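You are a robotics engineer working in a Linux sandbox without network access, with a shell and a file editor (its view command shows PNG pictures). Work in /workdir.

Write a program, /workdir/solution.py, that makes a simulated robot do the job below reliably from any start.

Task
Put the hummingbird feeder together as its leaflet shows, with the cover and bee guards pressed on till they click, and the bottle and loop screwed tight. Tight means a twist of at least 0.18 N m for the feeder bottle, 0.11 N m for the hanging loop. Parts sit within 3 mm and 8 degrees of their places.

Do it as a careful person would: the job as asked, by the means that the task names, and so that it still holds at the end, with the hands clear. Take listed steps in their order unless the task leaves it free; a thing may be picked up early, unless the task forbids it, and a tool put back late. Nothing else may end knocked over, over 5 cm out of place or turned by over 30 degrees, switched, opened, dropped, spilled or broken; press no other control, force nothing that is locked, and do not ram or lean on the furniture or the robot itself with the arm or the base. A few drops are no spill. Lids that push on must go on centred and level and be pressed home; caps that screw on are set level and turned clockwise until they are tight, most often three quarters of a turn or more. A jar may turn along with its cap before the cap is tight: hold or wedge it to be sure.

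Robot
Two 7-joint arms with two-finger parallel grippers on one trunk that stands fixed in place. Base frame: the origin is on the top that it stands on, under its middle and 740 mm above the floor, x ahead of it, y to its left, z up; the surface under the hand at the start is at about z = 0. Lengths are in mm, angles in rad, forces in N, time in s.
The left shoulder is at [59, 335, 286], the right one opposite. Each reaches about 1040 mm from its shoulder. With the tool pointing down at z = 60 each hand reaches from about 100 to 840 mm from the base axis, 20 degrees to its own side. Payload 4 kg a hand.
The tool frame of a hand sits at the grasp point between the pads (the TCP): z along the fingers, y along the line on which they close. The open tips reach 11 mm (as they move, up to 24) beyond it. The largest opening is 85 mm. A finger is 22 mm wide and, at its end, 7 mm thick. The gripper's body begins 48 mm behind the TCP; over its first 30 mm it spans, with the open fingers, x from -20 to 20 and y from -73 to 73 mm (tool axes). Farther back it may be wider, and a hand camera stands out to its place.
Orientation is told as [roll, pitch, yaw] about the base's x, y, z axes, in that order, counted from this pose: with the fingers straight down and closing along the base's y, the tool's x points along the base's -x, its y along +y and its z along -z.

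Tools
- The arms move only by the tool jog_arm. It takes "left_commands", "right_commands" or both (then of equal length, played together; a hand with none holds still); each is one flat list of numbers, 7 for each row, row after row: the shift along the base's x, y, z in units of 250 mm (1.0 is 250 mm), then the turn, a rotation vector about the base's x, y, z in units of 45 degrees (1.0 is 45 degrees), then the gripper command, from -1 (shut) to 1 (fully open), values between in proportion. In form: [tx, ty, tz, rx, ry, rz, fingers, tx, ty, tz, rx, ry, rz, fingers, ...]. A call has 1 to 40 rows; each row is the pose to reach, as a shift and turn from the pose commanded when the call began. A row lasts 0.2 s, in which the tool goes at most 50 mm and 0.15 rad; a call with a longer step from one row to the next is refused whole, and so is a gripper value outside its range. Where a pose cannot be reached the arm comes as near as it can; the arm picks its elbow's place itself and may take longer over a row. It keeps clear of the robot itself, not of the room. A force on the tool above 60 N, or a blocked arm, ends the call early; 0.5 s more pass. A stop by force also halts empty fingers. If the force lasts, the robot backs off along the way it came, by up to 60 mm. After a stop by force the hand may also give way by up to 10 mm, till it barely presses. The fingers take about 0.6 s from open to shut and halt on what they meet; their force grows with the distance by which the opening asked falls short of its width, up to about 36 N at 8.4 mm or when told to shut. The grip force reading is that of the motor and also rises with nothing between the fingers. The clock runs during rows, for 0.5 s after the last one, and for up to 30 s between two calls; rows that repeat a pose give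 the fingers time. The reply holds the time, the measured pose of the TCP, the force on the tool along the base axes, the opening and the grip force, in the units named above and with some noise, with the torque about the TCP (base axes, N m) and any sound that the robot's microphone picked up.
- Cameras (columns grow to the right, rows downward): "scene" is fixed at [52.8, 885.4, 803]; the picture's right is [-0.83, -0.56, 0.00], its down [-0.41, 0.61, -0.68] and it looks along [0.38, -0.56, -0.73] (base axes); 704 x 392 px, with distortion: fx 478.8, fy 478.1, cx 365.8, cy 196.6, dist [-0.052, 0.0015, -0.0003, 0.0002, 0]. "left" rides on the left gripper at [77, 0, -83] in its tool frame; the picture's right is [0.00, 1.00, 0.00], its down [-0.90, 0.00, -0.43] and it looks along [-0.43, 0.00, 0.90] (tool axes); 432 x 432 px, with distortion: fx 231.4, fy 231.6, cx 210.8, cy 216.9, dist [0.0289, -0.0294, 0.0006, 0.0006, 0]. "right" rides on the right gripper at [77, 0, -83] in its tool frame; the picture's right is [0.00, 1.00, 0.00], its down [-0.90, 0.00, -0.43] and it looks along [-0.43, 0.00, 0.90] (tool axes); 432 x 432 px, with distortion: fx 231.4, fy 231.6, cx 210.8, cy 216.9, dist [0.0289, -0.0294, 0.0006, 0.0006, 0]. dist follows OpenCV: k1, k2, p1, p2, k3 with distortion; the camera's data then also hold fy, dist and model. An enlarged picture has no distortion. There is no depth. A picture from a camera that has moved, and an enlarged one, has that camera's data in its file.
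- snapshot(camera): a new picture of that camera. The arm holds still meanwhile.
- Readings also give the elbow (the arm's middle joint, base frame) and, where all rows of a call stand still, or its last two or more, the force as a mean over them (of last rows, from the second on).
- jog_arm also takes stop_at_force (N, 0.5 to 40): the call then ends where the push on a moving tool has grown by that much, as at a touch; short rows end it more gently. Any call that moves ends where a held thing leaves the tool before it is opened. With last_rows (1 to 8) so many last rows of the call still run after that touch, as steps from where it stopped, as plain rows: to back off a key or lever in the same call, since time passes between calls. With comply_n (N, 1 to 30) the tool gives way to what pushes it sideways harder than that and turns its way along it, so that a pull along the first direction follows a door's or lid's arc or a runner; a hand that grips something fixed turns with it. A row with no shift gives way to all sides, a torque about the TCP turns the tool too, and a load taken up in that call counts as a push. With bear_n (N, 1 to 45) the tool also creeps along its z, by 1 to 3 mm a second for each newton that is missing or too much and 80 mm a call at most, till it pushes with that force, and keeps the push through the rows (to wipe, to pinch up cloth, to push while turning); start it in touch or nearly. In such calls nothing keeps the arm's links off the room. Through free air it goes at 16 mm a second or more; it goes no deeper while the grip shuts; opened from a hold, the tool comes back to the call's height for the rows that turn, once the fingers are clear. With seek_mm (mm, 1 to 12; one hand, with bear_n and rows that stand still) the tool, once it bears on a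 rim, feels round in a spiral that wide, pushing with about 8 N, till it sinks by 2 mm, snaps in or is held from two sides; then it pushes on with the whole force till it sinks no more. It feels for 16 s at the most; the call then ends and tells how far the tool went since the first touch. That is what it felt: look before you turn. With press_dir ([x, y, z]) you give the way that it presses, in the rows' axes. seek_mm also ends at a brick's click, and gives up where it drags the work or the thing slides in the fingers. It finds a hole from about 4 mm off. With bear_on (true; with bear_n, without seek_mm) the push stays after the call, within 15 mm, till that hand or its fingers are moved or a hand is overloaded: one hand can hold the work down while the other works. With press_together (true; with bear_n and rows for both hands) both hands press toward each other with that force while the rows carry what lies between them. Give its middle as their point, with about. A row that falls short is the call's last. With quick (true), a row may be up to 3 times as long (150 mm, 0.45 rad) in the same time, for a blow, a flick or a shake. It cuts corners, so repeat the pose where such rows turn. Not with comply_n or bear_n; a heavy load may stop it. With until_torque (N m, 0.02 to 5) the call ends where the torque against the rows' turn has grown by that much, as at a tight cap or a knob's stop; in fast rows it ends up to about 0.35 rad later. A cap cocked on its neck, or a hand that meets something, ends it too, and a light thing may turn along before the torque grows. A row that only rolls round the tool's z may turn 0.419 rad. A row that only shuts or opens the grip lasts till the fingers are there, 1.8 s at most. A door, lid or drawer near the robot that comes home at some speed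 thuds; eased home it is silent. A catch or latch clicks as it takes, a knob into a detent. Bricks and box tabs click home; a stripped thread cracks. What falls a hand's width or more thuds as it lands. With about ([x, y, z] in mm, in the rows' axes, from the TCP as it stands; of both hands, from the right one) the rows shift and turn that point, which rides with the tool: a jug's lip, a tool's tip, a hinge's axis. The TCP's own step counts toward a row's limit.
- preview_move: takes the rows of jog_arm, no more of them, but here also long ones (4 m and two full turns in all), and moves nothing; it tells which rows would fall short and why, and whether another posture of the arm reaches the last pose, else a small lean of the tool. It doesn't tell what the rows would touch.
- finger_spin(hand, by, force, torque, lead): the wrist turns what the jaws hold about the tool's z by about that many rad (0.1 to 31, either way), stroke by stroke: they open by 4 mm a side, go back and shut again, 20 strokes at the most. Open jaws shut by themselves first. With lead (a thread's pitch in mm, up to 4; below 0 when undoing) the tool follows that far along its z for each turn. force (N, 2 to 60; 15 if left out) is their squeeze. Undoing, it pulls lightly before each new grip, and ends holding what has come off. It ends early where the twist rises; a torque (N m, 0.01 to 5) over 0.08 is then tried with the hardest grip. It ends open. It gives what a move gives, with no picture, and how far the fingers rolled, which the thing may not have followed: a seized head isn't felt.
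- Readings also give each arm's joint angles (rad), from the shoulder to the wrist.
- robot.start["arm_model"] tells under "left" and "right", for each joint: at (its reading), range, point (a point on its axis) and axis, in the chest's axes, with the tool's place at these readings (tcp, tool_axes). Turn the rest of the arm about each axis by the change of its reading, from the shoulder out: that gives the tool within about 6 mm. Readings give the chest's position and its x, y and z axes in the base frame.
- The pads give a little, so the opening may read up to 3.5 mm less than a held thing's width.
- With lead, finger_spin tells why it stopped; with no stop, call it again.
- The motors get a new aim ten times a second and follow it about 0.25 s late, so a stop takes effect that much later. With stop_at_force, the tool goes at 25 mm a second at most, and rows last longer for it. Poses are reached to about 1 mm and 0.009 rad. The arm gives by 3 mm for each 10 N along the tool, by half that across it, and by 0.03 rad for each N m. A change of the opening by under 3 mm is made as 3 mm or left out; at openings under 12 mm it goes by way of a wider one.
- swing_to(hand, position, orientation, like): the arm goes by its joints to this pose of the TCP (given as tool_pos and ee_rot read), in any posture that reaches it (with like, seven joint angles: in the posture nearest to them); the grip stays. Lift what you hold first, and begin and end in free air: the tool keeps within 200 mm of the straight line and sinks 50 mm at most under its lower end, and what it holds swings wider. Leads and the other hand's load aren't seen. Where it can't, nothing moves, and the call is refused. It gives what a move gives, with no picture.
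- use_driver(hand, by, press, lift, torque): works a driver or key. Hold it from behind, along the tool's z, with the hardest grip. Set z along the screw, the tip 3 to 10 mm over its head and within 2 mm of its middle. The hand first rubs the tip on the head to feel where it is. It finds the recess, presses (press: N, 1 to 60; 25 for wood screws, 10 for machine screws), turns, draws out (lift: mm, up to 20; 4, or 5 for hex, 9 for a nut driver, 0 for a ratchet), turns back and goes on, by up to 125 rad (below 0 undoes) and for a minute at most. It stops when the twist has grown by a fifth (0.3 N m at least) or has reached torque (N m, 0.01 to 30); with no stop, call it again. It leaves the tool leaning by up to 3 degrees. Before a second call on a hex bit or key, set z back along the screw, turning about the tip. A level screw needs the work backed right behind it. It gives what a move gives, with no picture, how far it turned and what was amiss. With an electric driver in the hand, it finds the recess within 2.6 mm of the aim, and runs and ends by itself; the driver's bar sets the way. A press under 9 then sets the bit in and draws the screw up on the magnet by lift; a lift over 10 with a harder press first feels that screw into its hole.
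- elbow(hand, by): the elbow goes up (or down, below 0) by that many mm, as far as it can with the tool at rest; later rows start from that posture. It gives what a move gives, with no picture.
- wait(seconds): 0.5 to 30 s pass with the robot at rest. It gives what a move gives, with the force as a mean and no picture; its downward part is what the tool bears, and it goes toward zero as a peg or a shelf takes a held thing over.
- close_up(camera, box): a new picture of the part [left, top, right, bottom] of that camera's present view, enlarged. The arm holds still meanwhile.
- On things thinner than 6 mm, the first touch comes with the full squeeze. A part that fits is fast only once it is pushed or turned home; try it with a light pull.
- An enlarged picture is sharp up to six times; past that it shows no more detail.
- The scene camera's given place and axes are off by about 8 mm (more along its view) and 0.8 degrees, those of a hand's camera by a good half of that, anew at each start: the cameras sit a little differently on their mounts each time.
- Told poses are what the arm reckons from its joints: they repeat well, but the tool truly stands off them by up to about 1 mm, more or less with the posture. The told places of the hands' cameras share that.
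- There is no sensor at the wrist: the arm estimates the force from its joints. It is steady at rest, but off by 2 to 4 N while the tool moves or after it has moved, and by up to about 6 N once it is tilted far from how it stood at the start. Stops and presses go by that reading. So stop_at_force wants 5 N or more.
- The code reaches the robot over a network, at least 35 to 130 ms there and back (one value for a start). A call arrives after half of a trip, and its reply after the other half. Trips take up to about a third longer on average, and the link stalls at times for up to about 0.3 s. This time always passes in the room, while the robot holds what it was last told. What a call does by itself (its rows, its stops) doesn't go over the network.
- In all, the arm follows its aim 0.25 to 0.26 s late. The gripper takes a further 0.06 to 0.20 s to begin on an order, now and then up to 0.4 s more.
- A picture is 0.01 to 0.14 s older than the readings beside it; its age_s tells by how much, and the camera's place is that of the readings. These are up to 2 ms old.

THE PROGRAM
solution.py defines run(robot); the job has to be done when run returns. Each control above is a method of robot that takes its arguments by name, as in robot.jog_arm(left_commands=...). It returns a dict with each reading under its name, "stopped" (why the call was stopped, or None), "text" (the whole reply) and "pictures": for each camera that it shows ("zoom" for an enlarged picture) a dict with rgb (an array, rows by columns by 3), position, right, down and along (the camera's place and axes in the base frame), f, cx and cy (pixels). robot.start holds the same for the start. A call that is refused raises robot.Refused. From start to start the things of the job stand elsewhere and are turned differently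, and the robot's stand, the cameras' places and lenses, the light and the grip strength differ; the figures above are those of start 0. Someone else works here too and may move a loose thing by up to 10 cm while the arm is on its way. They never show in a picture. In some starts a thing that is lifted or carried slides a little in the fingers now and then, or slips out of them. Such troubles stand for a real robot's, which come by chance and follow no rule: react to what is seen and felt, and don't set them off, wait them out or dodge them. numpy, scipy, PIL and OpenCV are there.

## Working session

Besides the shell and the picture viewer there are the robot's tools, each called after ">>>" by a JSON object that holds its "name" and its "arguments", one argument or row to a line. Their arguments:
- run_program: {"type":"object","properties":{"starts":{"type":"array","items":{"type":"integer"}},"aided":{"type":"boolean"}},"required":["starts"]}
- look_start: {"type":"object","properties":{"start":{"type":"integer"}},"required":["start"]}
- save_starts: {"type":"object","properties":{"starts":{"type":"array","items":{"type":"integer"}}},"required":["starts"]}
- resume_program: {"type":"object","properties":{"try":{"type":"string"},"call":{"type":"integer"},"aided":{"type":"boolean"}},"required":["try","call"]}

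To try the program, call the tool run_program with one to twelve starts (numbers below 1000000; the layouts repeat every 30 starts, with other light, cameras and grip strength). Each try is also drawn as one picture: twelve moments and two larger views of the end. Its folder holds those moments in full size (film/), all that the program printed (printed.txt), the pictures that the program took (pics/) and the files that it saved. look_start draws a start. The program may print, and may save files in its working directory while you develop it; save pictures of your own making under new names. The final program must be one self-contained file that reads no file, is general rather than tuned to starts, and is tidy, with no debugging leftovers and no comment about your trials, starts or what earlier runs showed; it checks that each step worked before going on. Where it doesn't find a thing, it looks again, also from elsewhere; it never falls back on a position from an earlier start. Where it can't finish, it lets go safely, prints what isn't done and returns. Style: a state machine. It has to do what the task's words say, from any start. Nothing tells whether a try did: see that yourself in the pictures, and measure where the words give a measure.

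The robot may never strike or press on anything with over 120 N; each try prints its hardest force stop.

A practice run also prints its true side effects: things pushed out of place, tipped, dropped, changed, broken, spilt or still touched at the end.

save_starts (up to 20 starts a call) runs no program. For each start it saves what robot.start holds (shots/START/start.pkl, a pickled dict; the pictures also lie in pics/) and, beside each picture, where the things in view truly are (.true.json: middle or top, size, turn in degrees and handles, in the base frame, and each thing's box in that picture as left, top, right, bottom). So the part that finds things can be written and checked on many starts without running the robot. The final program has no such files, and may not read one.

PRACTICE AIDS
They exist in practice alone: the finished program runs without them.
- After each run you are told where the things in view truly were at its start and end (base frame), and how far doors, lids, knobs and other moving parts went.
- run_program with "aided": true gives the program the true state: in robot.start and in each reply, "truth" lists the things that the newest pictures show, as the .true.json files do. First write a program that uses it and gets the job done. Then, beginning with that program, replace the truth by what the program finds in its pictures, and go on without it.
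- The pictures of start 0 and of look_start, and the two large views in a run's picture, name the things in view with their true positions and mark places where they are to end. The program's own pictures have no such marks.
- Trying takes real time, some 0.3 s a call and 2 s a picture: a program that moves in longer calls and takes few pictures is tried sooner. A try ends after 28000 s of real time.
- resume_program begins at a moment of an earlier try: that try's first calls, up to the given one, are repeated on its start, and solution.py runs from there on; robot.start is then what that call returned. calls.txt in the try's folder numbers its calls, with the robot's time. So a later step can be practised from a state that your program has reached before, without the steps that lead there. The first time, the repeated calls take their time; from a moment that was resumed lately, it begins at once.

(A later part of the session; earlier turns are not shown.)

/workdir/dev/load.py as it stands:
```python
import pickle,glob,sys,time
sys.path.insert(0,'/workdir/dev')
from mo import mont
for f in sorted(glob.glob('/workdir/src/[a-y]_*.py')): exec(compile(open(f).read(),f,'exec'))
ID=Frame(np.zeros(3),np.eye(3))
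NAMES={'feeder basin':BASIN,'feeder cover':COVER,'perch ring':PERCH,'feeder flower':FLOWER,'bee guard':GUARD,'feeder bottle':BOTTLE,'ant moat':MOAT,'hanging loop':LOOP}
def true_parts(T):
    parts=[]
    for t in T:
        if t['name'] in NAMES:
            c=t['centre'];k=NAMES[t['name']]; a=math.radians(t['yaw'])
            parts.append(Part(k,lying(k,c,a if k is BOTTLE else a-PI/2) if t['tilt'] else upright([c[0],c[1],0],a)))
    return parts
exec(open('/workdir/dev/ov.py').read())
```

>>> {"name": "run_program", "arguments": {
  "starts": [100,101,102,103,104,105,106,107,108,109],
  "aided": false
}}

```text
start 100: the program ran to its end; ended at 964 s after 656 calls; force stops 0; side effects: none; picture: runs/049_start100/film.png
truly, at the start (base frame, mm): feeder basin middle [153.0, 158.0, 12.0], turned 39.0 degrees; perch ring middle [206.0, -44.0, 12.0], turned -26.0 degrees; feeder flower middle [476.0, -36.0, 5.0], turned -21.0 degrees; feeder flower middle [496.0, -136.0, 5.0], turned -152.0 degrees; feeder flower middle [298.0, 96.0, 5.0], turned 179.0 degrees; feeder flower middle [347.0, -150.0, 5.0], turned -104.0 degrees; ant moat middle [416.0, 386.0, 11.0], turned -92.0 degrees; feeder cover middle [274.0, 334.0, 17.0], turned 67.0 degrees; bee guard middle [397.0, 307.0, 7.0], turned 168.0 degrees; bee guard middle [366.0, 110.0, 7.0], turned -36.0 degrees; bee guard middle [476.0, 245.0, 7.0], turned -24.0 degrees; bee guard middle [569.0, -121.0, 7.0], turned 2.0 degrees; feeder bottle middle [338.0, 171.0, 28.0], turned 4.0 degrees; hanging loop middle [377.0, 1.0, 10.0], turned 90.0 degrees; sealing ring middle [385.0, -220.0, 5.0], turned -90.0 degrees; feeder leaflet middle [622.0, 216.0, 133.0], turned -89.0 degrees
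truly, at the end (base frame, mm): feeder basin middle [426.0, 298.0, 12.0], turned 56.0 degrees; perch ring middle [426.0, 297.0, 26.0], turned 12.0 degrees; feeder flower middle [437.0, 258.0, 33.0], turned -24.0 degrees; feeder flower middle [385.0, 288.0, 33.0], turned 117.0 degrees; feeder flower middle [415.0, 338.0, 33.0], turned 178.0 degrees; feeder flower middle [466.0, 308.0, 33.0], turned -104.0 degrees; ant moat middle [426.0, 299.0, 160.0], turned -37.0 degrees; feeder cover middle [426.0, 298.0, 34.0], turned 14.0 degrees; bee guard middle [416.0, 338.0, 42.0], turned 107.0 degrees; bee guard middle [386.0, 288.0, 42.0], turned -128.0 degrees; bee guard middle [436.0, 258.0, 42.0], turned -58.0 degrees; bee guard middle [466.0, 308.0, 42.0], turned -5.0 degrees; feeder bottle middle [426.0, 298.0, 110.0], turned -115.0 degrees; hanging loop middle [426.0, 298.0, 192.0], turned 5.0 degrees; feeder leaflet middle [622.0, 216.0, 133.0], turned -89.0 degrees; topping cup middle [360.0, -595.0, 17.0], turned -90.0 degrees
truly, parts that move: spinner crank turns from 0 (shut) to 360 (open) degrees: 0 at the start, 0 to 0 on the way, 0 at the end
lay_basin: the basin has slipped out of the fingers
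the basin is in place
the cover has clicked
the cover is in place
the perch ring is in place
the flower is in place
the flower is in place
the flower is in place
the flower is in place
the bee guard has clicked
the bee guard is in place
the bee guard has clicked
the bee guard is in place
the bee guard has clicked
the bee guard is in place
the bee guard has clicked
the bee guard is in place
the bottle is tight at 0.38 N m
the bottle is in place
the ant moat is in place
the hanging loop is tight at 0.25 N m
the hanging loop is in place
the feeder is put together

start 101: the program ran to its end; ended at 1014 s after 657 calls; force stops 0; side effects: none; picture: runs/049_start101/film.png
truly, at the start (base frame, mm): feeder basin middle [217.0, 331.0, 12.0], turned -97.0 degrees; perch ring middle [230.0, 130.0, 12.0], turned -90.0 degrees; feeder flower middle [436.0, 94.0, 5.0], turned 152.0 degrees; feeder flower middle [518.0, 114.0, 5.0], turned 148.0 degrees; feeder flower middle [361.0, 86.0, 5.0], turned 38.0 degrees; feeder flower middle [369.0, 305.0, 5.0], turned 18.0 degrees; ant moat middle [372.0, 166.0, 11.0], turned -110.0 degrees; feeder cover middle [124.0, 487.0, 17.0], turned 78.0 degrees; bee guard middle [359.0, 9.0, 7.0], turned -177.0 degrees; bee guard middle [451.0, 264.0, 7.0], turned 142.0 degrees; bee guard middle [120.0, 238.0, 7.0], turned -52.0 degrees; bee guard middle [275.0, 243.0, 7.0], turned 104.0 degrees; feeder bottle middle [380.0, 486.0, 28.0], turned -142.0 degrees; hanging loop middle [295.0, 437.0, 10.0], turned 103.0 degrees; sealing ring middle [335.0, -70.0, 5.0], turned -90.0 degrees; feeder leaflet middle [585.0, 384.0, 133.0], turned -90.0 degrees
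truly, at the end (base frame, mm): feeder basin middle [368.0, 191.0, 12.0], turned -120.0 degrees; perch ring middle [368.0, 191.0, 26.0], turned -44.0 degrees; feeder flower middle [342.0, 158.0, 33.0], turned -126.0 degrees; feeder flower middle [336.0, 217.0, 33.0], turned 4.0 degrees; feeder flower middle [400.0, 167.0, 33.0], turned 104.0 degrees; feeder flower middle [394.0, 224.0, 33.0], turned -20.0 degrees; ant moat middle [367.0, 192.0, 160.0], turned -17.0 degrees; feeder cover middle [368.0, 191.0, 34.0], turned -38.0 degrees; bee guard middle [342.0, 159.0, 42.0], turned -156.0 degrees; bee guard middle [393.0, 223.0, 42.0], turned 165.0 degrees; bee guard middle [336.0, 217.0, 42.0], turned -15.0 degrees; bee guard middle [400.0, 166.0, 42.0], turned 91.0 degrees; feeder bottle middle [368.0, 191.0, 110.0], turned -92.0 degrees; hanging loop middle [368.0, 191.0, 192.0], turned 15.0 degrees; feeder leaflet middle [585.0, 384.0, 133.0], turned -90.0 degrees; sealing ring middle [335.0, -70.0, 5.0], turned -90.0 degrees
truly, parts that move: spinner crank turns from 0 (shut) to 360 (open) degrees: 0 at the start, 0 to 0 on the way, 0 at the end
the basin is in place
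fetch: the fingers did not get a good hold of the cover
fetch: the cover is not where it was
the cover has clicked
the cover is in place
the perch ring is in place
the flower is in place
the flower is in place
the flower is in place
the flower is in place
fetch: the left hand finds no clear pose within reach
the bee guard has clicked
the bee guard is in place
the bee guard has clicked
the bee guard is in place
the bee guard has clicked
the bee guard is in place
the bee guard has clicked
the bee guard is in place
the bottle is tight at 0.36 N m
the bottle is in place
the ant moat is in place
the hanging loop is tight at 0.29 N m
the hanging loop is in place
the feeder is put together

start 102: the program ran to its end; ended at 1512 s after 986 calls; force stops 1, the hardest at 60 N; side effects: none; picture: runs/049_start102/film.png
truly, at the start (base frame, mm): feeder basin middle [310.0, 202.0, 12.0], turned -87.0 degrees; perch ring middle [160.0, 36.0, 12.0], turned -165.0 degrees; feeder flower middle [406.0, 123.0, 5.0], turned -4.0 degrees; feeder flower middle [376.0, 385.0, 5.0], turned -97.0 degrees; feeder flower middle [513.0, -93.0, 5.0], turned -163.0 degrees; ant moat middle [314.0, 533.0, 11.0], turned -58.0 degrees; feeder cover middle [261.0, 399.0, 17.0], turned 12.0 degrees; bee guard middle [465.0, 273.0, 7.0], turned 95.0 degrees; bee guard middle [473.0, 211.0, 7.0], turned 113.0 degrees; bee guard middle [347.0, 293.0, 7.0], turned -122.0 degrees; bee guard middle [505.0, 157.0, 7.0], turned 144.0 degrees; feeder bottle middle [440.0, 519.0, 28.0], turned -133.0 degrees; hanging loop middle [169.0, 283.0, 10.0], turned 90.0 degrees; sealing ring middle [385.0, -120.0, 5.0], turned -90.0 degrees; feeder leaflet middle [634.0, 360.0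, 133.0], turned -90.0 degrees; fountain bowl middle [265.0, -185.0, 14.0], turned -90.0 degrees
truly, at the end (base frame, mm): feeder basin middle [391.0, 144.0, 12.0], turned -85.0 degrees; perch ring middle [392.0, 143.0, 26.0], turned -119.0 degrees; feeder flower middle [373.0, 108.0, 33.0], turned -25.0 degrees; feeder flower middle [410.0, 179.0, 33.0], turned -134.0 degrees; feeder flower middle [427.0, 125.0, 33.0], turned 124.0 degrees; feeder flower middle [355.0, 163.0, 33.0], turned -173.0 degrees; ant moat middle [314.0, 533.0, 11.0], turned -58.0 degrees; feeder cover middle [391.0, 144.0, 34.0], turned -29.0 degrees; bee guard middle [372.0, 108.0, 42.0], turned 81.0 degrees; bee guard middle [529.0, 165.0, 7.0], turned -172.0 degrees; bee guard middle [427.0, 124.0, 42.0], turned -147.0 degrees; bee guard middle [411.0, 180.0, 42.0], turned 176.0 degrees; feeder bottle middle [440.0, 519.0, 28.0], turned -133.0 degrees; hanging loop middle [169.0, 283.0, 10.0], turned 90.0 degrees; feeder leaflet middle [634.0, 360.0, 133.0], turned -90.0 degrees; salad oil bottle middle [770.0, -70.0, 259.0], turned 170.0 degrees
truly, parts that move: spinner crank turns from 0 (shut) to 360 (open) degrees: 0 at the start, 0 to 0 on the way, 0 at the end
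fetch: the fingers did not get a good hold of the basin
fetch: the basin is not where it was
the basin is in place
the cover has clicked
the cover is in place
the perch ring is in place
the flower is in place
the flower is in place
the flower is in place
the flower is in place
fetch: the fingers did not get a good hold of the bee guard
the bee guard has clicked
the bee guard is in place
the bee guard has clicked
the bee guard is in place
fetch: the fingers did not get a good hold of the bee guard
mount: the bee guard has slipped out of the fingers
fetch: the left hand finds no clear pose within reach
fetch: the left hand finds no clear pose within reach
fetch: the fingers did not get a good hold of the bee guard
fetch: the left hand finds no clear pose within reach
fetch: the fingers did not get a good hold of the bee guard
fetch: the left hand finds no clear pose within reach
the bee guard has clicked
the bee guard is in place
fetch: the left hand finds no clear pose within reach
fetch: the left hand finds no clear pose within reach
fetch: the left hand finds no clear pose within reach
fetch: the left hand finds no clear pose within reach
fetch: the left hand finds no clear pose within reach
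fetch: the left hand finds no clear pose within reach
fetch: the left hand finds no clear pose within reach
fetch: the left hand finds no clear pose within reach
fetch: the left hand finds no clear pose within reach
fetch: the left hand finds no clear pose within reach
fetch: the left hand finds no clear pose within reach
fetch: the left hand finds no clear pose within reach
fetch: the left hand finds no clear pose within reach
fetch: the left hand finds no clear pose within reach
fetch: the left hand finds no clear pose within reach
fetch: the left hand finds no clear pose within reach
fetch: the left hand finds no clear pose within reach
fetch: the left hand finds no clear pose within reach
fetch: the left hand finds no clear pose within reach
not done: bee guard, bottle, ant moat, hanging loop

start 103: the program ran to its end; ended at 929 s after 622 calls; force stops 0; side effects: none; picture: runs/049_start103/film.png
truly, at the start (base frame, mm): feeder basin middle [312.0, 392.0, 12.0], turned -71.0 degrees; perch ring middle [148.0, 172.0, 12.0], turned -79.0 degrees; feeder flower middle [441.0, 449.0, 5.0], turned -30.0 degrees; feeder flower middle [374.0, 221.0, 5.0], turned -120.0 degrees; feeder flower middle [606.0, 200.0, 5.0], turned -66.0 degrees; feeder flower middle [417.0, 117.0, 5.0], turned -125.0 degrees; ant moat middle [195.0, 312.0, 11.0], turned -81.0 degrees; feeder cover middle [125.0, 512.0, 17.0], turned 30.0 degrees; bee guard middle [478.0, 383.0, 7.0], turned 38.0 degrees; bee guard middle [512.0, 426.0, 7.0], turned 5.0 degrees; bee guard middle [293.0, 7.0, 7.0], turned -76.0 degrees; bee guard middle [424.0, 192.0, 7.0], turned -129.0 degrees; feeder bottle middle [396.0, 527.0, 28.0], turned 171.0 degrees; hanging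 loop middle [488.0, 616.0, 10.0], turned 118.0 degrees; feeder leaflet middle [634.0, 460.0, 133.0], turned -90.0 degrees; sealing ring middle [385.0, -20.0, 5.0], turned -90.0 degrees
truly, at the end (base frame, mm): feeder basin middle [402.0, 330.0, 12.0], turned -93.0 degrees; perch ring middle [402.0, 330.0, 26.0], turned -56.0 degrees; feeder flower middle [369.0, 305.0, 33.0], turned -100.0 degrees; feeder flower middle [377.0, 362.0, 33.0], turned -84.0 degrees; feeder flower middle [428.0, 297.0, 33.0], turned -12.0 degrees; feeder flower middle [435.0, 354.0, 33.0], turned -102.0 degrees; ant moat middle [403.0, 330.0, 160.0], turned 12.0 degrees; feeder cover middle [402.0, 330.0, 34.0], turned -54.0 degrees; bee guard middle [435.0, 354.0, 42.0], turned 47.0 degrees; bee guard middle [378.0, 363.0, 42.0], turned -34.0 degrees; bee guard middle [427.0, 297.0, 42.0], turned -22.0 degrees; bee guard middle [369.0, 306.0, 42.0], turned -108.0 degrees; feeder bottle middle [402.0, 330.0, 110.0], turned -62.0 degrees; hanging loop middle [402.0, 330.0, 192.0], turned -151.0 degrees; feeder leaflet middle [634.0, 460.0, 133.0], turned -90.0 degrees
truly, parts that move: spinner crank turns from 0 (shut) to 360 (open) degrees: 0 at the start, 0 to 0 on the way, 0 at the end
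the basin is in place
the cover has clicked
the cover is in place
the perch ring is in place
the flower is in place
the flower is in place
the flower is in place
the flower is in place
the bee guard has clicked
the bee guard is in place
the bee guard has clicked
the bee guard is in place
the bee guard has clicked
the bee guard is in place
the bee guard has clicked
the bee guard is in place
the bottle is tight at 0.34 N m
the bottle is in place
the ant moat is in place
the hanging loop is tight at 0.25 N m
the hanging loop is in place
the feeder is put together

start 104: the program ran to its end; ended at 932 s after 625 calls; force stops 0; side effects: none; picture: runs/049_start104/film.png
truly, at the start (base frame, mm): feeder basin middle [196.0, 122.0, 12.0], turned -5.0 degrees; perch ring middle [187.0, -154.0, 12.0], turned -129.0 degrees; feeder flower middle [610.0, -197.0, 5.0], turned 109.0 degrees; feeder flower middle [462.0, 47.0, 5.0], turned 177.0 degrees; feeder flower middle [514.0, -279.0, 5.0], turned 113.0 degrees; feeder flower middle [329.0, -116.0, 5.0], turned 46.0 degrees; ant moat middle [322.0, 343.0, 11.0], turned 115.0 degrees; feeder cover middle [342.0, 206.0, 17.0], turned 171.0 degrees; bee guard middle [339.0, 48.0, 7.0], turned 81.0 degrees; bee guard middle [375.0, -81.0, 7.0], turned 88.0 degrees; bee guard middle [554.0, -146.0, 7.0], turned 110.0 degrees; bee guard middle [294.0, 59.0, 7.0], turned 126.0 degrees; feeder bottle middle [472.0, 231.0, 28.0], turned -136.0 degrees; hanging loop middle [447.0, -29.0, 10.0], turned -15.0 degrees; feeder leaflet middle [634.0, 160.0, 133.0], turned -90.0 degrees; sealing ring middle [385.0, -320.0, 5.0], turned -90.0 degrees
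truly, at the end (base frame, mm): feeder basin middle [406.0, 81.0, 12.0], turned -125.0 degrees; perch ring middle [406.0, 80.0, 26.0], turned 116.0 degrees; feeder flower middle [426.0, 45.0, 33.0], turned 78.0 degrees; feeder flower middle [442.0, 102.0, 33.0], turned 49.0 degrees; feeder flower middle [386.0, 117.0, 33.0], turned -27.0 degrees; feeder flower middle [370.0, 60.0, 33.0], turned -75.0 degrees; ant moat middle [406.0, 81.0, 160.0], turned 66.0 degrees; feeder cover middle [406.0, 81.0, 34.0], turned 29.0 degrees; bee guard middle [370.0, 61.0, 42.0], turned -40.0 degrees; bee guard middle [426.0, 45.0, 42.0], turned 75.0 degrees; bee guard middle [386.0, 117.0, 42.0], turned -38.0 degrees; bee guard middle [442.0, 101.0, 42.0], turned -40.0 degrees; feeder bottle middle [406.0, 81.0, 110.0], turned -55.0 degrees; hanging loop middle [406.0, 81.0, 192.0], turned 70.0 degrees; feeder leaflet middle [634.0, 160.0, 133.0], turned -90.0 degrees; fountain base middle [298.0, -570.0, 44.0], turned -90.0 degrees
truly, parts that move: spinner crank turns from 0 (shut) to 360 (open) degrees: 0 at the start, 0 to 0 on the way, 0 at the end
the basin is in place
the cover has clicked
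the cover is in place
the perch ring is in place
the flower is in place
the flower is in place
the flower is in place
the flower is in place
the bee guard has clicked
the bee guard is in place
the bee guard has clicked
the bee guard is in place
the bee guard has clicked
the bee guard is in place
the bee guard has clicked
the bee guard is in place
the bottle is tight at 0.39 N m
the bottle is in place
the ant moat is in place
the hanging loop is tight at 0.24 N m
the hanging loop is in place
the feeder is put together

start 105: the program ran to its end; ended at 878 s after 587 calls; force stops 0; side effects: none; picture: runs/049_start105/film.png
truly, at the start (base frame, mm): feeder basin middle [228.0, 277.0, 12.0], turned 88.0 degrees; perch ring middle [220.0, 124.0, 12.0], turned -89.0 degrees; feeder flower middle [380.0, 113.0, 5.0], turned -38.0 degrees; feeder flower middle [359.0, 15.0, 5.0], turned 151.0 degrees; feeder flower middle [370.0, 192.0, 5.0], turned -25.0 degrees; feeder flower middle [446.0, 214.0, 5.0], turned 146.0 degrees; ant moat middle [333.0, 301.0, 11.0], turned -100.0 degrees; feeder cover middle [228.0, 428.0, 17.0], turned 111.0 degrees; bee guard middle [437.0, 119.0, 7.0], turned -67.0 degrees; bee guard middle [456.0, 80.0, 7.0], turned -96.0 degrees; bee guard middle [329.0, 369.0, 7.0], turned -160.0 degrees; bee guard middle [294.0, 7.0, 7.0], turned -161.0 degrees; feeder bottle middle [344.0, 590.0, 28.0], turned -58.0 degrees; hanging loop middle [369.0, 432.0, 10.0], turned 103.0 degrees; feeder leaflet middle [584.0, 410.0, 133.0], turned -90.0 degrees; sealing ring middle [335.0, -70.0, 5.0], turned -90.0 degrees
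truly, at the end (base frame, mm): feeder basin middle [503.0, 18.0, 12.0], turned -97.0 degrees; perch ring middle [502.0, 18.0, 26.0], turned 163.0 degrees; feeder flower middle [513.0, 57.0, 33.0], turned -160.0 degrees; feeder flower middle [492.0, -21.0, 33.0], turned 16.0 degrees; feeder flower middle [462.0, 29.0, 33.0], turned 169.0 degrees; feeder flower middle [542.0, 8.0, 33.0], turned 114.0 degrees; ant moat middle [503.0, 18.0, 160.0], turned 120.0 degrees; feeder cover middle [503.0, 18.0, 34.0], turned -106.0 degrees; bee guard middle [542.0, 7.0, 42.0], turned 157.0 degrees; bee guard middle [491.0, -21.0, 42.0], turned 180.0 degrees; bee guard middle [514.0, 57.0, 42.0], turned 3.0 degrees; bee guard middle [463.0, 29.0, 42.0], turned 71.0 degrees; feeder bottle middle [503.0, 18.0, 110.0], turned -71.0 degrees; hanging loop middle [503.0, 18.0, 192.0], turned 156.0 degrees; lid middle [720.0, -20.0, 354.0], turned 170.0 degrees; salad oil bottle middle [720.0, -20.0, 259.0], turned 170.0 degrees
truly, parts that move: spinner crank turns from 0 (shut) to 360 (open) degrees: 0 at the start, 0 to 0 on the way, 0 at the end
the basin is in place
the cover has clicked
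the cover is in place
the perch ring is in place
the flower is in place
the flower is in place
the flower is in place
the flower is in place
the bee guard has clicked
the bee guard is in place
the bee guard has clicked
the bee guard is in place
the bee guard has clicked
the bee guard is in place
the bee guard has clicked
the bee guard is in place
the bottle is tight at 0.35 N m
the bottle is in place
the ant moat is in place
the hanging loop is tight at 0.26 N m
the hanging loop is in place
the feeder is put together

start 106: the program ran to its end; ended at 883 s after 581 calls; force stops 0; side effects: none; picture: runs/049_start106/film.png
truly, at the start (base frame, mm): feeder basin middle [220.0, 91.0, 12.0], turned -77.0 degrees; perch ring middle [157.0, -85.0, 12.0], turned -90.0 degrees; feeder flower middle [329.0, -170.0, 5.0], turned 63.0 degrees; feeder flower middle [313.0, 190.0, 5.0], turned 90.0 degrees; feeder flower middle [300.0, -54.0, 5.0], turned -132.0 degrees; feeder flower middle [440.0, -250.0, 5.0], turned -163.0 degrees; ant moat middle [394.0, 132.0, 11.0], turned -98.0 degrees; feeder cover middle [239.0, 314.0, 17.0], turned 102.0 degrees; bee guard middle [332.0, 130.0, 7.0], turned 59.0 degrees; bee guard middle [322.0, 21.0, 7.0], turned 7.0 degrees; bee guard middle [360.0, -124.0, 7.0], turned -98.0 degrees; bee guard middle [386.0, -181.0, 7.0], turned 99.0 degrees; feeder bottle middle [410.0, 361.0, 28.0], turned -99.0 degrees; feeder leaflet middle [577.0, 178.0, 133.0], turned -91.0 degrees; sealing ring middle [335.0, -270.0, 5.0], turned -90.0 degrees; salad oil bottle middle [720.0, -220.0, 259.0], turned 170.0 degrees
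truly, at the end (base frame, mm): feeder basin middle [279.0, 40.0, 12.0], turned -76.0 degrees; perch ring middle [279.0, 39.0, 26.0], turned -32.0 degrees; feeder flower middle [299.0, 76.0, 33.0], turned 150.0 degrees; feeder flower middle [244.0, 61.0, 33.0], turned 61.0 degrees; feeder flower middle [314.0, 19.0, 33.0], turned -102.0 degrees; feeder flower middle [258.0, 4.0, 33.0], turned -148.0 degrees; ant moat middle [279.0, 41.0, 160.0], turned -26.0 degrees; feeder cover middle [279.0, 40.0, 34.0], turned 60.0 degrees; bee guard middle [300.0, 76.0, 42.0], turned 61.0 degrees; bee guard middle [258.0, 5.0, 42.0], turned 10.0 degrees; bee guard middle [244.0, 61.0, 42.0], turned 171.0 degrees; bee guard middle [315.0, 20.0, 42.0], turned 101.0 degrees; feeder bottle middle [279.0, 40.0, 110.0], turned -113.0 degrees; hanging loop middle [279.0, 40.0, 192.0], turned -31.0 degrees; feeder leaflet middle [577.0, 178.0, 133.0], turned -91.0 degrees; topping cup middle [310.0, -645.0, 17.0], turned -90.0 degrees
truly, parts that move: spinner crank turns from 0 (shut) to 360 (open) degrees: 0 at the start, 0 to 0 on the way, 0 at the end
the basin is in place
fetch: the left hand finds no clear pose within reach
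the cover has clicked
the cover is in place
the perch ring is in place
the flower is in place
the flower is in place
the flower is in place
the flower is in place
the bee guard has clicked
the bee guard is in place
the bee guard has clicked
the bee guard is in place
the bee guard has clicked
the bee guard is in place
the bee guard has clicked
the bee guard is in place
the bottle is tight at 0.38 N m
the bottle is in place
the ant moat is in place
the hanging loop is tight at 0.27 N m
the hanging loop is in place
the feeder is put together

start 107: the program ran to its end; ended at 879 s after 590 calls; force stops 0; side effects: none; picture: runs/049_start107/film.png
truly, at the start (base frame, mm): feeder basin middle [325.0, 328.0, 12.0], turned 166.0 degrees; perch ring middle [179.0, 139.0, 12.0], turned -174.0 degrees; feeder flower middle [292.0, 494.0, 5.0], turned -165.0 degrees; feeder flower middle [350.0, 605.0, 5.0], turned -54.0 degrees; feeder flower middle [302.0, 74.0, 5.0], turned 104.0 degrees; feeder flower middle [406.0, 122.0, 5.0], turned 166.0 degrees; ant moat middle [202.0, 391.0, 11.0], turned 118.0 degrees; feeder cover middle [145.0, 545.0, 17.0], turned 131.0 degrees; bee guard middle [435.0, 331.0, 7.0], turned -90.0 degrees; bee guard middle [450.0, 392.0, 7.0], turned 134.0 degrees; bee guard middle [325.0, 224.0, 7.0], turned -56.0 degrees; bee guard middle [591.0, 182.0, 7.0], turned -109.0 degrees; feeder bottle middle [418.0, 475.0, 28.0], turned 155.0 degrees; hanging loop middle [377.0, 214.0, 10.0], turned -12.0 degrees; sealing ring middle [385.0, -20.0, 5.0], turned -90.0 degrees; feeder leaflet middle [617.0, 441.0, 133.0], turned -89.0 degrees
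truly, at the end (base frame, mm): feeder basin middle [544.0, 52.0, 12.0], turned 100.0 degrees; perch ring middle [544.0, 52.0, 26.0], turned 170.0 degrees; feeder flower middle [504.0, 59.0, 33.0], turned 7.0 degrees; feeder flower middle [584.0, 46.0, 33.0], turned -169.0 degrees; feeder flower middle [550.0, 94.0, 33.0], turned 79.0 degrees; feeder flower middle [537.0, 12.0, 33.0], turned 126.0 degrees; ant moat middle [543.0, 52.0, 160.0], turned 168.0 degrees; feeder cover middle [544.0, 52.0, 34.0], turned -9.0 degrees; bee guard middle [550.0, 93.0, 42.0], turned -69.0 degrees; bee guard middle [538.0, 12.0, 42.0], turned 125.0 degrees; bee guard middle [584.0, 46.0, 42.0], turned -89.0 degrees; bee guard middle [503.0, 59.0, 42.0], turned -163.0 degrees; feeder bottle middle [544.0, 52.0, 110.0], turned 56.0 degrees; hanging loop middle [544.0, 52.0, 192.0], turned -178.0 degrees; salad oil bottle middle [770.0, 30.0, 259.0], turned 170.0 degrees; lettuce leaf middle [820.0, 135.0, 172.0], turned 5.0 degrees
truly, parts that move: spinner crank turns from 0 (shut) to 360 (open) degrees: 0 at the start, 0 to 0 on the way, 0 at the end
the basin is in place
the cover has clicked
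the cover is in place
the perch ring is in place
the flower is in place
the flower is in place
the flower is in place
the flower is in place
the bee guard has clicked
the bee guard is in place
the bee guard has clicked
the bee guard is in place
the bee guard has clicked
the bee guard is in place
the bee guard has clicked
the bee guard is in place
the bottle is tight at 0.39 N m
the bottle is in place
the ant moat is in place
the hanging loop is tight at 0.25 N m
the hanging loop is in place
the feeder is put together

start 108: the program ran to its end; ended at 1031 s after 692 calls; force stops 0; side effects: none; picture: runs/049_start108/film.png
truly, at the start (base frame, mm): feeder basin middle [173.0, 43.0, 12.0], turned -94.0 degrees; perch ring middle [191.0, -187.0, 12.0], turned -20.0 degrees; feeder flower middle [433.0, 52.0, 5.0], turned -130.0 degrees; feeder flower middle [475.0, -180.0, 5.0], turned -74.0 degrees; feeder flower middle [384.0, -152.0, 5.0], turned -106.0 degrees; feeder flower middle [514.0, -266.0, 5.0], turned -109.0 degrees; ant moat middle [410.0, 242.0, 11.0], turned -153.0 degrees; feeder cover middle [258.0, 292.0, 17.0], turned 73.0 degrees; bee guard middle [324.0, 51.0, 7.0], turned -21.0 degrees; bee guard middle [359.0, 78.0, 7.0], turned 26.0 degrees; bee guard middle [276.0, 61.0, 7.0], turned -72.0 degrees; bee guard middle [464.0, -36.0, 7.0], turned 86.0 degrees; feeder bottle middle [215.0, 195.0, 28.0], turned 91.0 degrees; hanging loop middle [349.0, -27.0, 10.0], turned -64.0 degrees; salad oil bottle middle [770.0, -270.0, 259.0], turned 170.0 degrees; feeder leaflet middle [637.0, 154.0, 133.0], turned -90.0 degrees
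truly, at the end (base frame, mm): feeder basin middle [420.0, 165.0, 12.0], turned -74.0 degrees; perch ring middle [420.0, 164.0, 26.0], turned 33.0 degrees; feeder flower middle [385.0, 142.0, 33.0], turned -171.0 degrees; feeder flower middle [443.0, 132.0, 33.0], turned 67.0 degrees; feeder flower middle [453.0, 188.0, 33.0], turned -147.0 degrees; feeder flower middle [396.0, 198.0, 33.0], turned -88.0 degrees; ant moat middle [420.0, 166.0, 160.0], turned -75.0 degrees; feeder cover middle [420.0, 165.0, 34.0], turned 35.0 degrees; bee guard middle [453.0, 188.0, 42.0], turned -28.0 degrees; bee guard middle [386.0, 142.0, 42.0], turned 1.0 degrees; bee guard middle [396.0, 199.0, 42.0], turned 22.0 degrees; bee guard middle [443.0, 131.0, 42.0], turned 75.0 degrees; feeder bottle middle [420.0, 165.0, 110.0], turned 141.0 degrees; hanging loop middle [420.0, 165.0, 192.0], turned -177.0 degrees; feeder leaflet middle [637.0, 154.0, 133.0], turned -90.0 degrees; fountain base middle [298.0, -570.0, 44.0], turned -90.0 degrees
truly, parts that move: spinner crank turns from 0 (shut) to 360 (open) degrees: 0 at the start, 0 to 0 on the way, 0 at the end
the basin is in place
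the cover has clicked
the cover is in place
the perch ring is in place
the flower is in place
the flower is in place
fetch: the left hand finds no clear pose within reach
the flower is in place
the flower is in place
the bee guard has clicked
the bee guard is in place
the bee guard has clicked
the bee guard is in place
the bee guard has clicked
the bee guard is in place
the bee guard has clicked
the bee guard is in place
fetch: the bottle is not where it was
the bottle is tight at 0.40 N m
the bottle is in place
the ant moat is in place
the hanging loop is tight at 0.25 N m
the hanging loop is in place
the feeder is put together

start 109: the program ran to its end; ended at 2907 s after 2051 calls; force stops 0; side effects: none; picture: runs/049_start109/film.png
truly, at the start (base frame, mm): feeder basin middle [246.0, 367.0, 12.0], turned 179.0 degrees; perch ring middle [213.0, 206.0, 12.0], turned -96.0 degrees; feeder flower middle [300.0, 537.0, 5.0], turned -167.0 degrees; feeder flower middle [400.0, 170.0, 5.0], turned -121.0 degrees; feeder flower middle [466.0, 432.0, 5.0], turned -97.0 degrees; feeder flower middle [410.0, 262.0, 5.0], turned 69.0 degrees; ant moat middle [388.0, 457.0, 11.0], turned -179.0 degrees; feeder cover middle [187.0, 524.0, 17.0], turned 116.0 degrees; bee guard middle [495.0, 388.0, 7.0], turned 147.0 degrees; bee guard middle [343.0, 372.0, 7.0], turned -28.0 degrees; bee guard middle [458.0, 241.0, 7.0], turned 80.0 degrees; bee guard middle [293.0, 83.0, 7.0], turned -118.0 degrees; feeder bottle middle [445.0, 582.0, 28.0], turned -81.0 degrees; hanging loop middle [498.0, 333.0, 10.0], turned 122.0 degrees; sealing ring middle [385.0, -20.0, 5.0], turned -90.0 degrees; medium fountain tier middle [410.0, -120.0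, 14.0], turned -90.0 degrees
truly, at the end (base frame, mm): feeder basin middle [496.0, 100.0, 12.0], turned 147.0 degrees; perch ring middle [497.0, 100.0, 26.0], turned -56.0 degrees; feeder flower middle [460.0, 80.0, 33.0], turned 132.0 degrees; feeder flower middle [516.0, 65.0, 33.0], turned -136.0 degrees; feeder flower middle [531.0, 120.0, 33.0], turned -52.0 degrees; feeder flower middle [476.0, 136.0, 33.0], turned 83.0 degrees; ant moat middle [388.0, 457.0, 11.0], turned -179.0 degrees; feeder cover middle [496.0, 100.0, 34.0], turned 30.0 degrees; bee guard middle [324.0, 108.0, 7.0], turned 135.0 degrees; bee guard middle [516.0, 65.0, 42.0], turned -78.0 degrees; bee guard middle [532.0, 121.0, 42.0], turned 64.0 degrees; bee guard middle [460.0, 80.0, 42.0], turned -90.0 degrees; feeder bottle middle [445.0, 582.0, 28.0], turned -81.0 degrees; hanging loop middle [498.0, 333.0, 10.0], turned 122.0 degrees; sealing ring middle [385.0, -20.0, 5.0], turned -90.0 degrees; fountain bowl middle [265.0, -85.0, 14.0], turned -90.0 degrees
truly, parts that move: spinner crank turns from 0 (shut) to 360 (open) degrees: 0 at the start, 0 to 0 on the way, 0 at the end
the basin is in place
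mount: the cover does not go into its place
the cover has clicked
the cover is in place
mount: the perch ring has slipped out of the fingers
the perch ring is in place
the flower is in place
the flower is in place
the flower is in place
the flower is in place
the bee guard has clicked
the bee guard is in place
the bee guard has clicked
the bee guard is in place
mount: the bee guard has slipped out of the fingers
mount: the bee guard does not go into its place
the bee guard has clicked
the bee guard is in place
mount: the bee guard does not go into its place
mount: the bee guard does not go into its place
mount: the bee guard does not go into its place
mount: the bee guard does not go into its place
mount: the bee guard does not go into its place
mount: the bee guard does not go into its place
mount: the bee guard does not go into its place
mount: the bee guard does not go into its place
mount: the bee guard does not go into its place
mount: the bee guard does not go into its place
mount: the bee guard does not go into its place
mount: the bee guard does not go into its place
mount: the bee guard does not go into its place
mount: the bee guard does not go into its place
mount: the bee guard does not go into its place
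mount: the bee guard does not go into its place
mount: the bee guard does not go into its place
mount: the bee guard does not go into its place
mount: the bee guard does not go into its place
mount: the bee guard does not go into its place
mount: the bee guard does not go into its place
mount: the bee guard does not go into its place
mount: the bee guard does not go into its place
mount: the bee guard does not go into its place
mount: the bee guard does not go into its place
mount: the bee guard does not go into its place
not done: bee guard, bottle, ant moat, hanging loop
```

```bash
cd /workdir && wc -l runs/049_start102/calls.txt runs/049_start109/calls.txt && head -5 runs/049_start102/calls.txt | cut -c1-250 && grep -n -i "stop\|force" runs/049_start102/calls.txt | grep -v stop_at_force | head -10 | cut -c1-300; ls runs/049_start102 | head; ls runs/049_start102/pics | wc -l; cat dev/rb.py | head -70
```

```text
  986 runs/049_start102/calls.txt
 2051 runs/049_start109/calls.txt
 3037 total
1 1.8 s jog_arm
2 2.9 s jog_arm
3 3.0 s snapshot
4 4.3 s jog_arm
5 4.4 s snapshot
calls.txt
film
film.png
pics
printed.txt
solution.py
684
exec(open('/workdir/dev/load.py').read())
import os
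np.set_printoptions(precision=1,suppress=True,linewidth=200)
class R: pass
def load_run(run):
    D=pickle.load(open('/workdir/runs/%s/data.pkl'%run,'rb'))
    wide=[p for p in D['photos'] if p['side']=='left' and 'dist' in p['pic'] and p['pic']['position'][2]>385]
    D['sweeps']=[wide[k:k+18] for k in range(0,len(wide)-17,18)]
    D['right']=[p for p in D['photos'] if p['side']=='right'][:8]
    D['err']=Frame(*D['error'])
    return D
def cached(name,f):
    name='/workdir/dev/cache_%s.pkl'%name
    if not os.path.exists(name): pickle.dump(f(),open(name,'wb'))
    return pickle.load(open(name,'rb'))
def clouds_of(D,run,k):
    views=[View(p['pic'],D['err']) for p in D['sweeps'][k]]
    return views,cached('%s_%d'%(run,k),lambda:depth_clouds(views[:10])+depth_clouds(views[10:]))
def rebuild(run,k=0,feeder=None):
    D=load_run(run); r=R(); r.start=D['start']; link=Link(r); b=Bench()
    if feeder: feeder(b.feeder)
    views,clouds=clouds_of(D,run,k)
    if D['right']:
        D['rclouds']=cached(run+'_r',lambda:depth_clouds([View(p['pic'],ORIGIN) for p in D['right']]))
        b.far_side=[points[(points[:, 1] < -100) & (points[:, 2] > 65)] for points in D['rclouds']]
    b.read(views,table_colour(views),clouds)
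    return D,b,Hand(link,'left',b),Hand(link,'right',b),views,clouds
def draw(b,name='/workdir/dev/a.png',extra=(),room=None):
    s=1.0; im=np.full((int(900*s),int(1450*s),3),255,np.uint8)
    def px(x,y): return (int((800-y)*s),int((830-x)*s))
    for i in range(0,b.margins.shape[0],2):
        for j in range(0,b.margins.shape[1],2):
            if b.margins[i,j]>0: cv2.circle(im,px(MAP_LOW[0]+j*CELL,MAP_LOW[1]+i*CELL),3,(225,225,225),-1)
    for x,y,r,t in (b.room if room is None else room):
        c=cv2.applyColorMap(np.uint8([[min(255,t)]]),cv2.COLORMAP_JET)[0,0]
        cv2.circle(im,px(x,y),int(r*s),tuple(int(v) for v in c),-1)
    for p in b.parts+b.feeder.parts():
        for x,y,r,t in p.columns(): cv2.circle(im,px(x,y),int(r*s),(0,0,0),1)
    for x,y in extra: cv2.drawMarker(im,px(x,y),(255,0,255),0,10)
    for v in range(0,801,100): cv2.putText(im,str(v),px(v,795),0,0.4,(0,0,0))
    for v in range(-600,801,100): cv2.putText(im,str(v),px(-55,v),0,0.4,(0,0,0))
    if name: cv2.imwrite(name,im)
    return im
```

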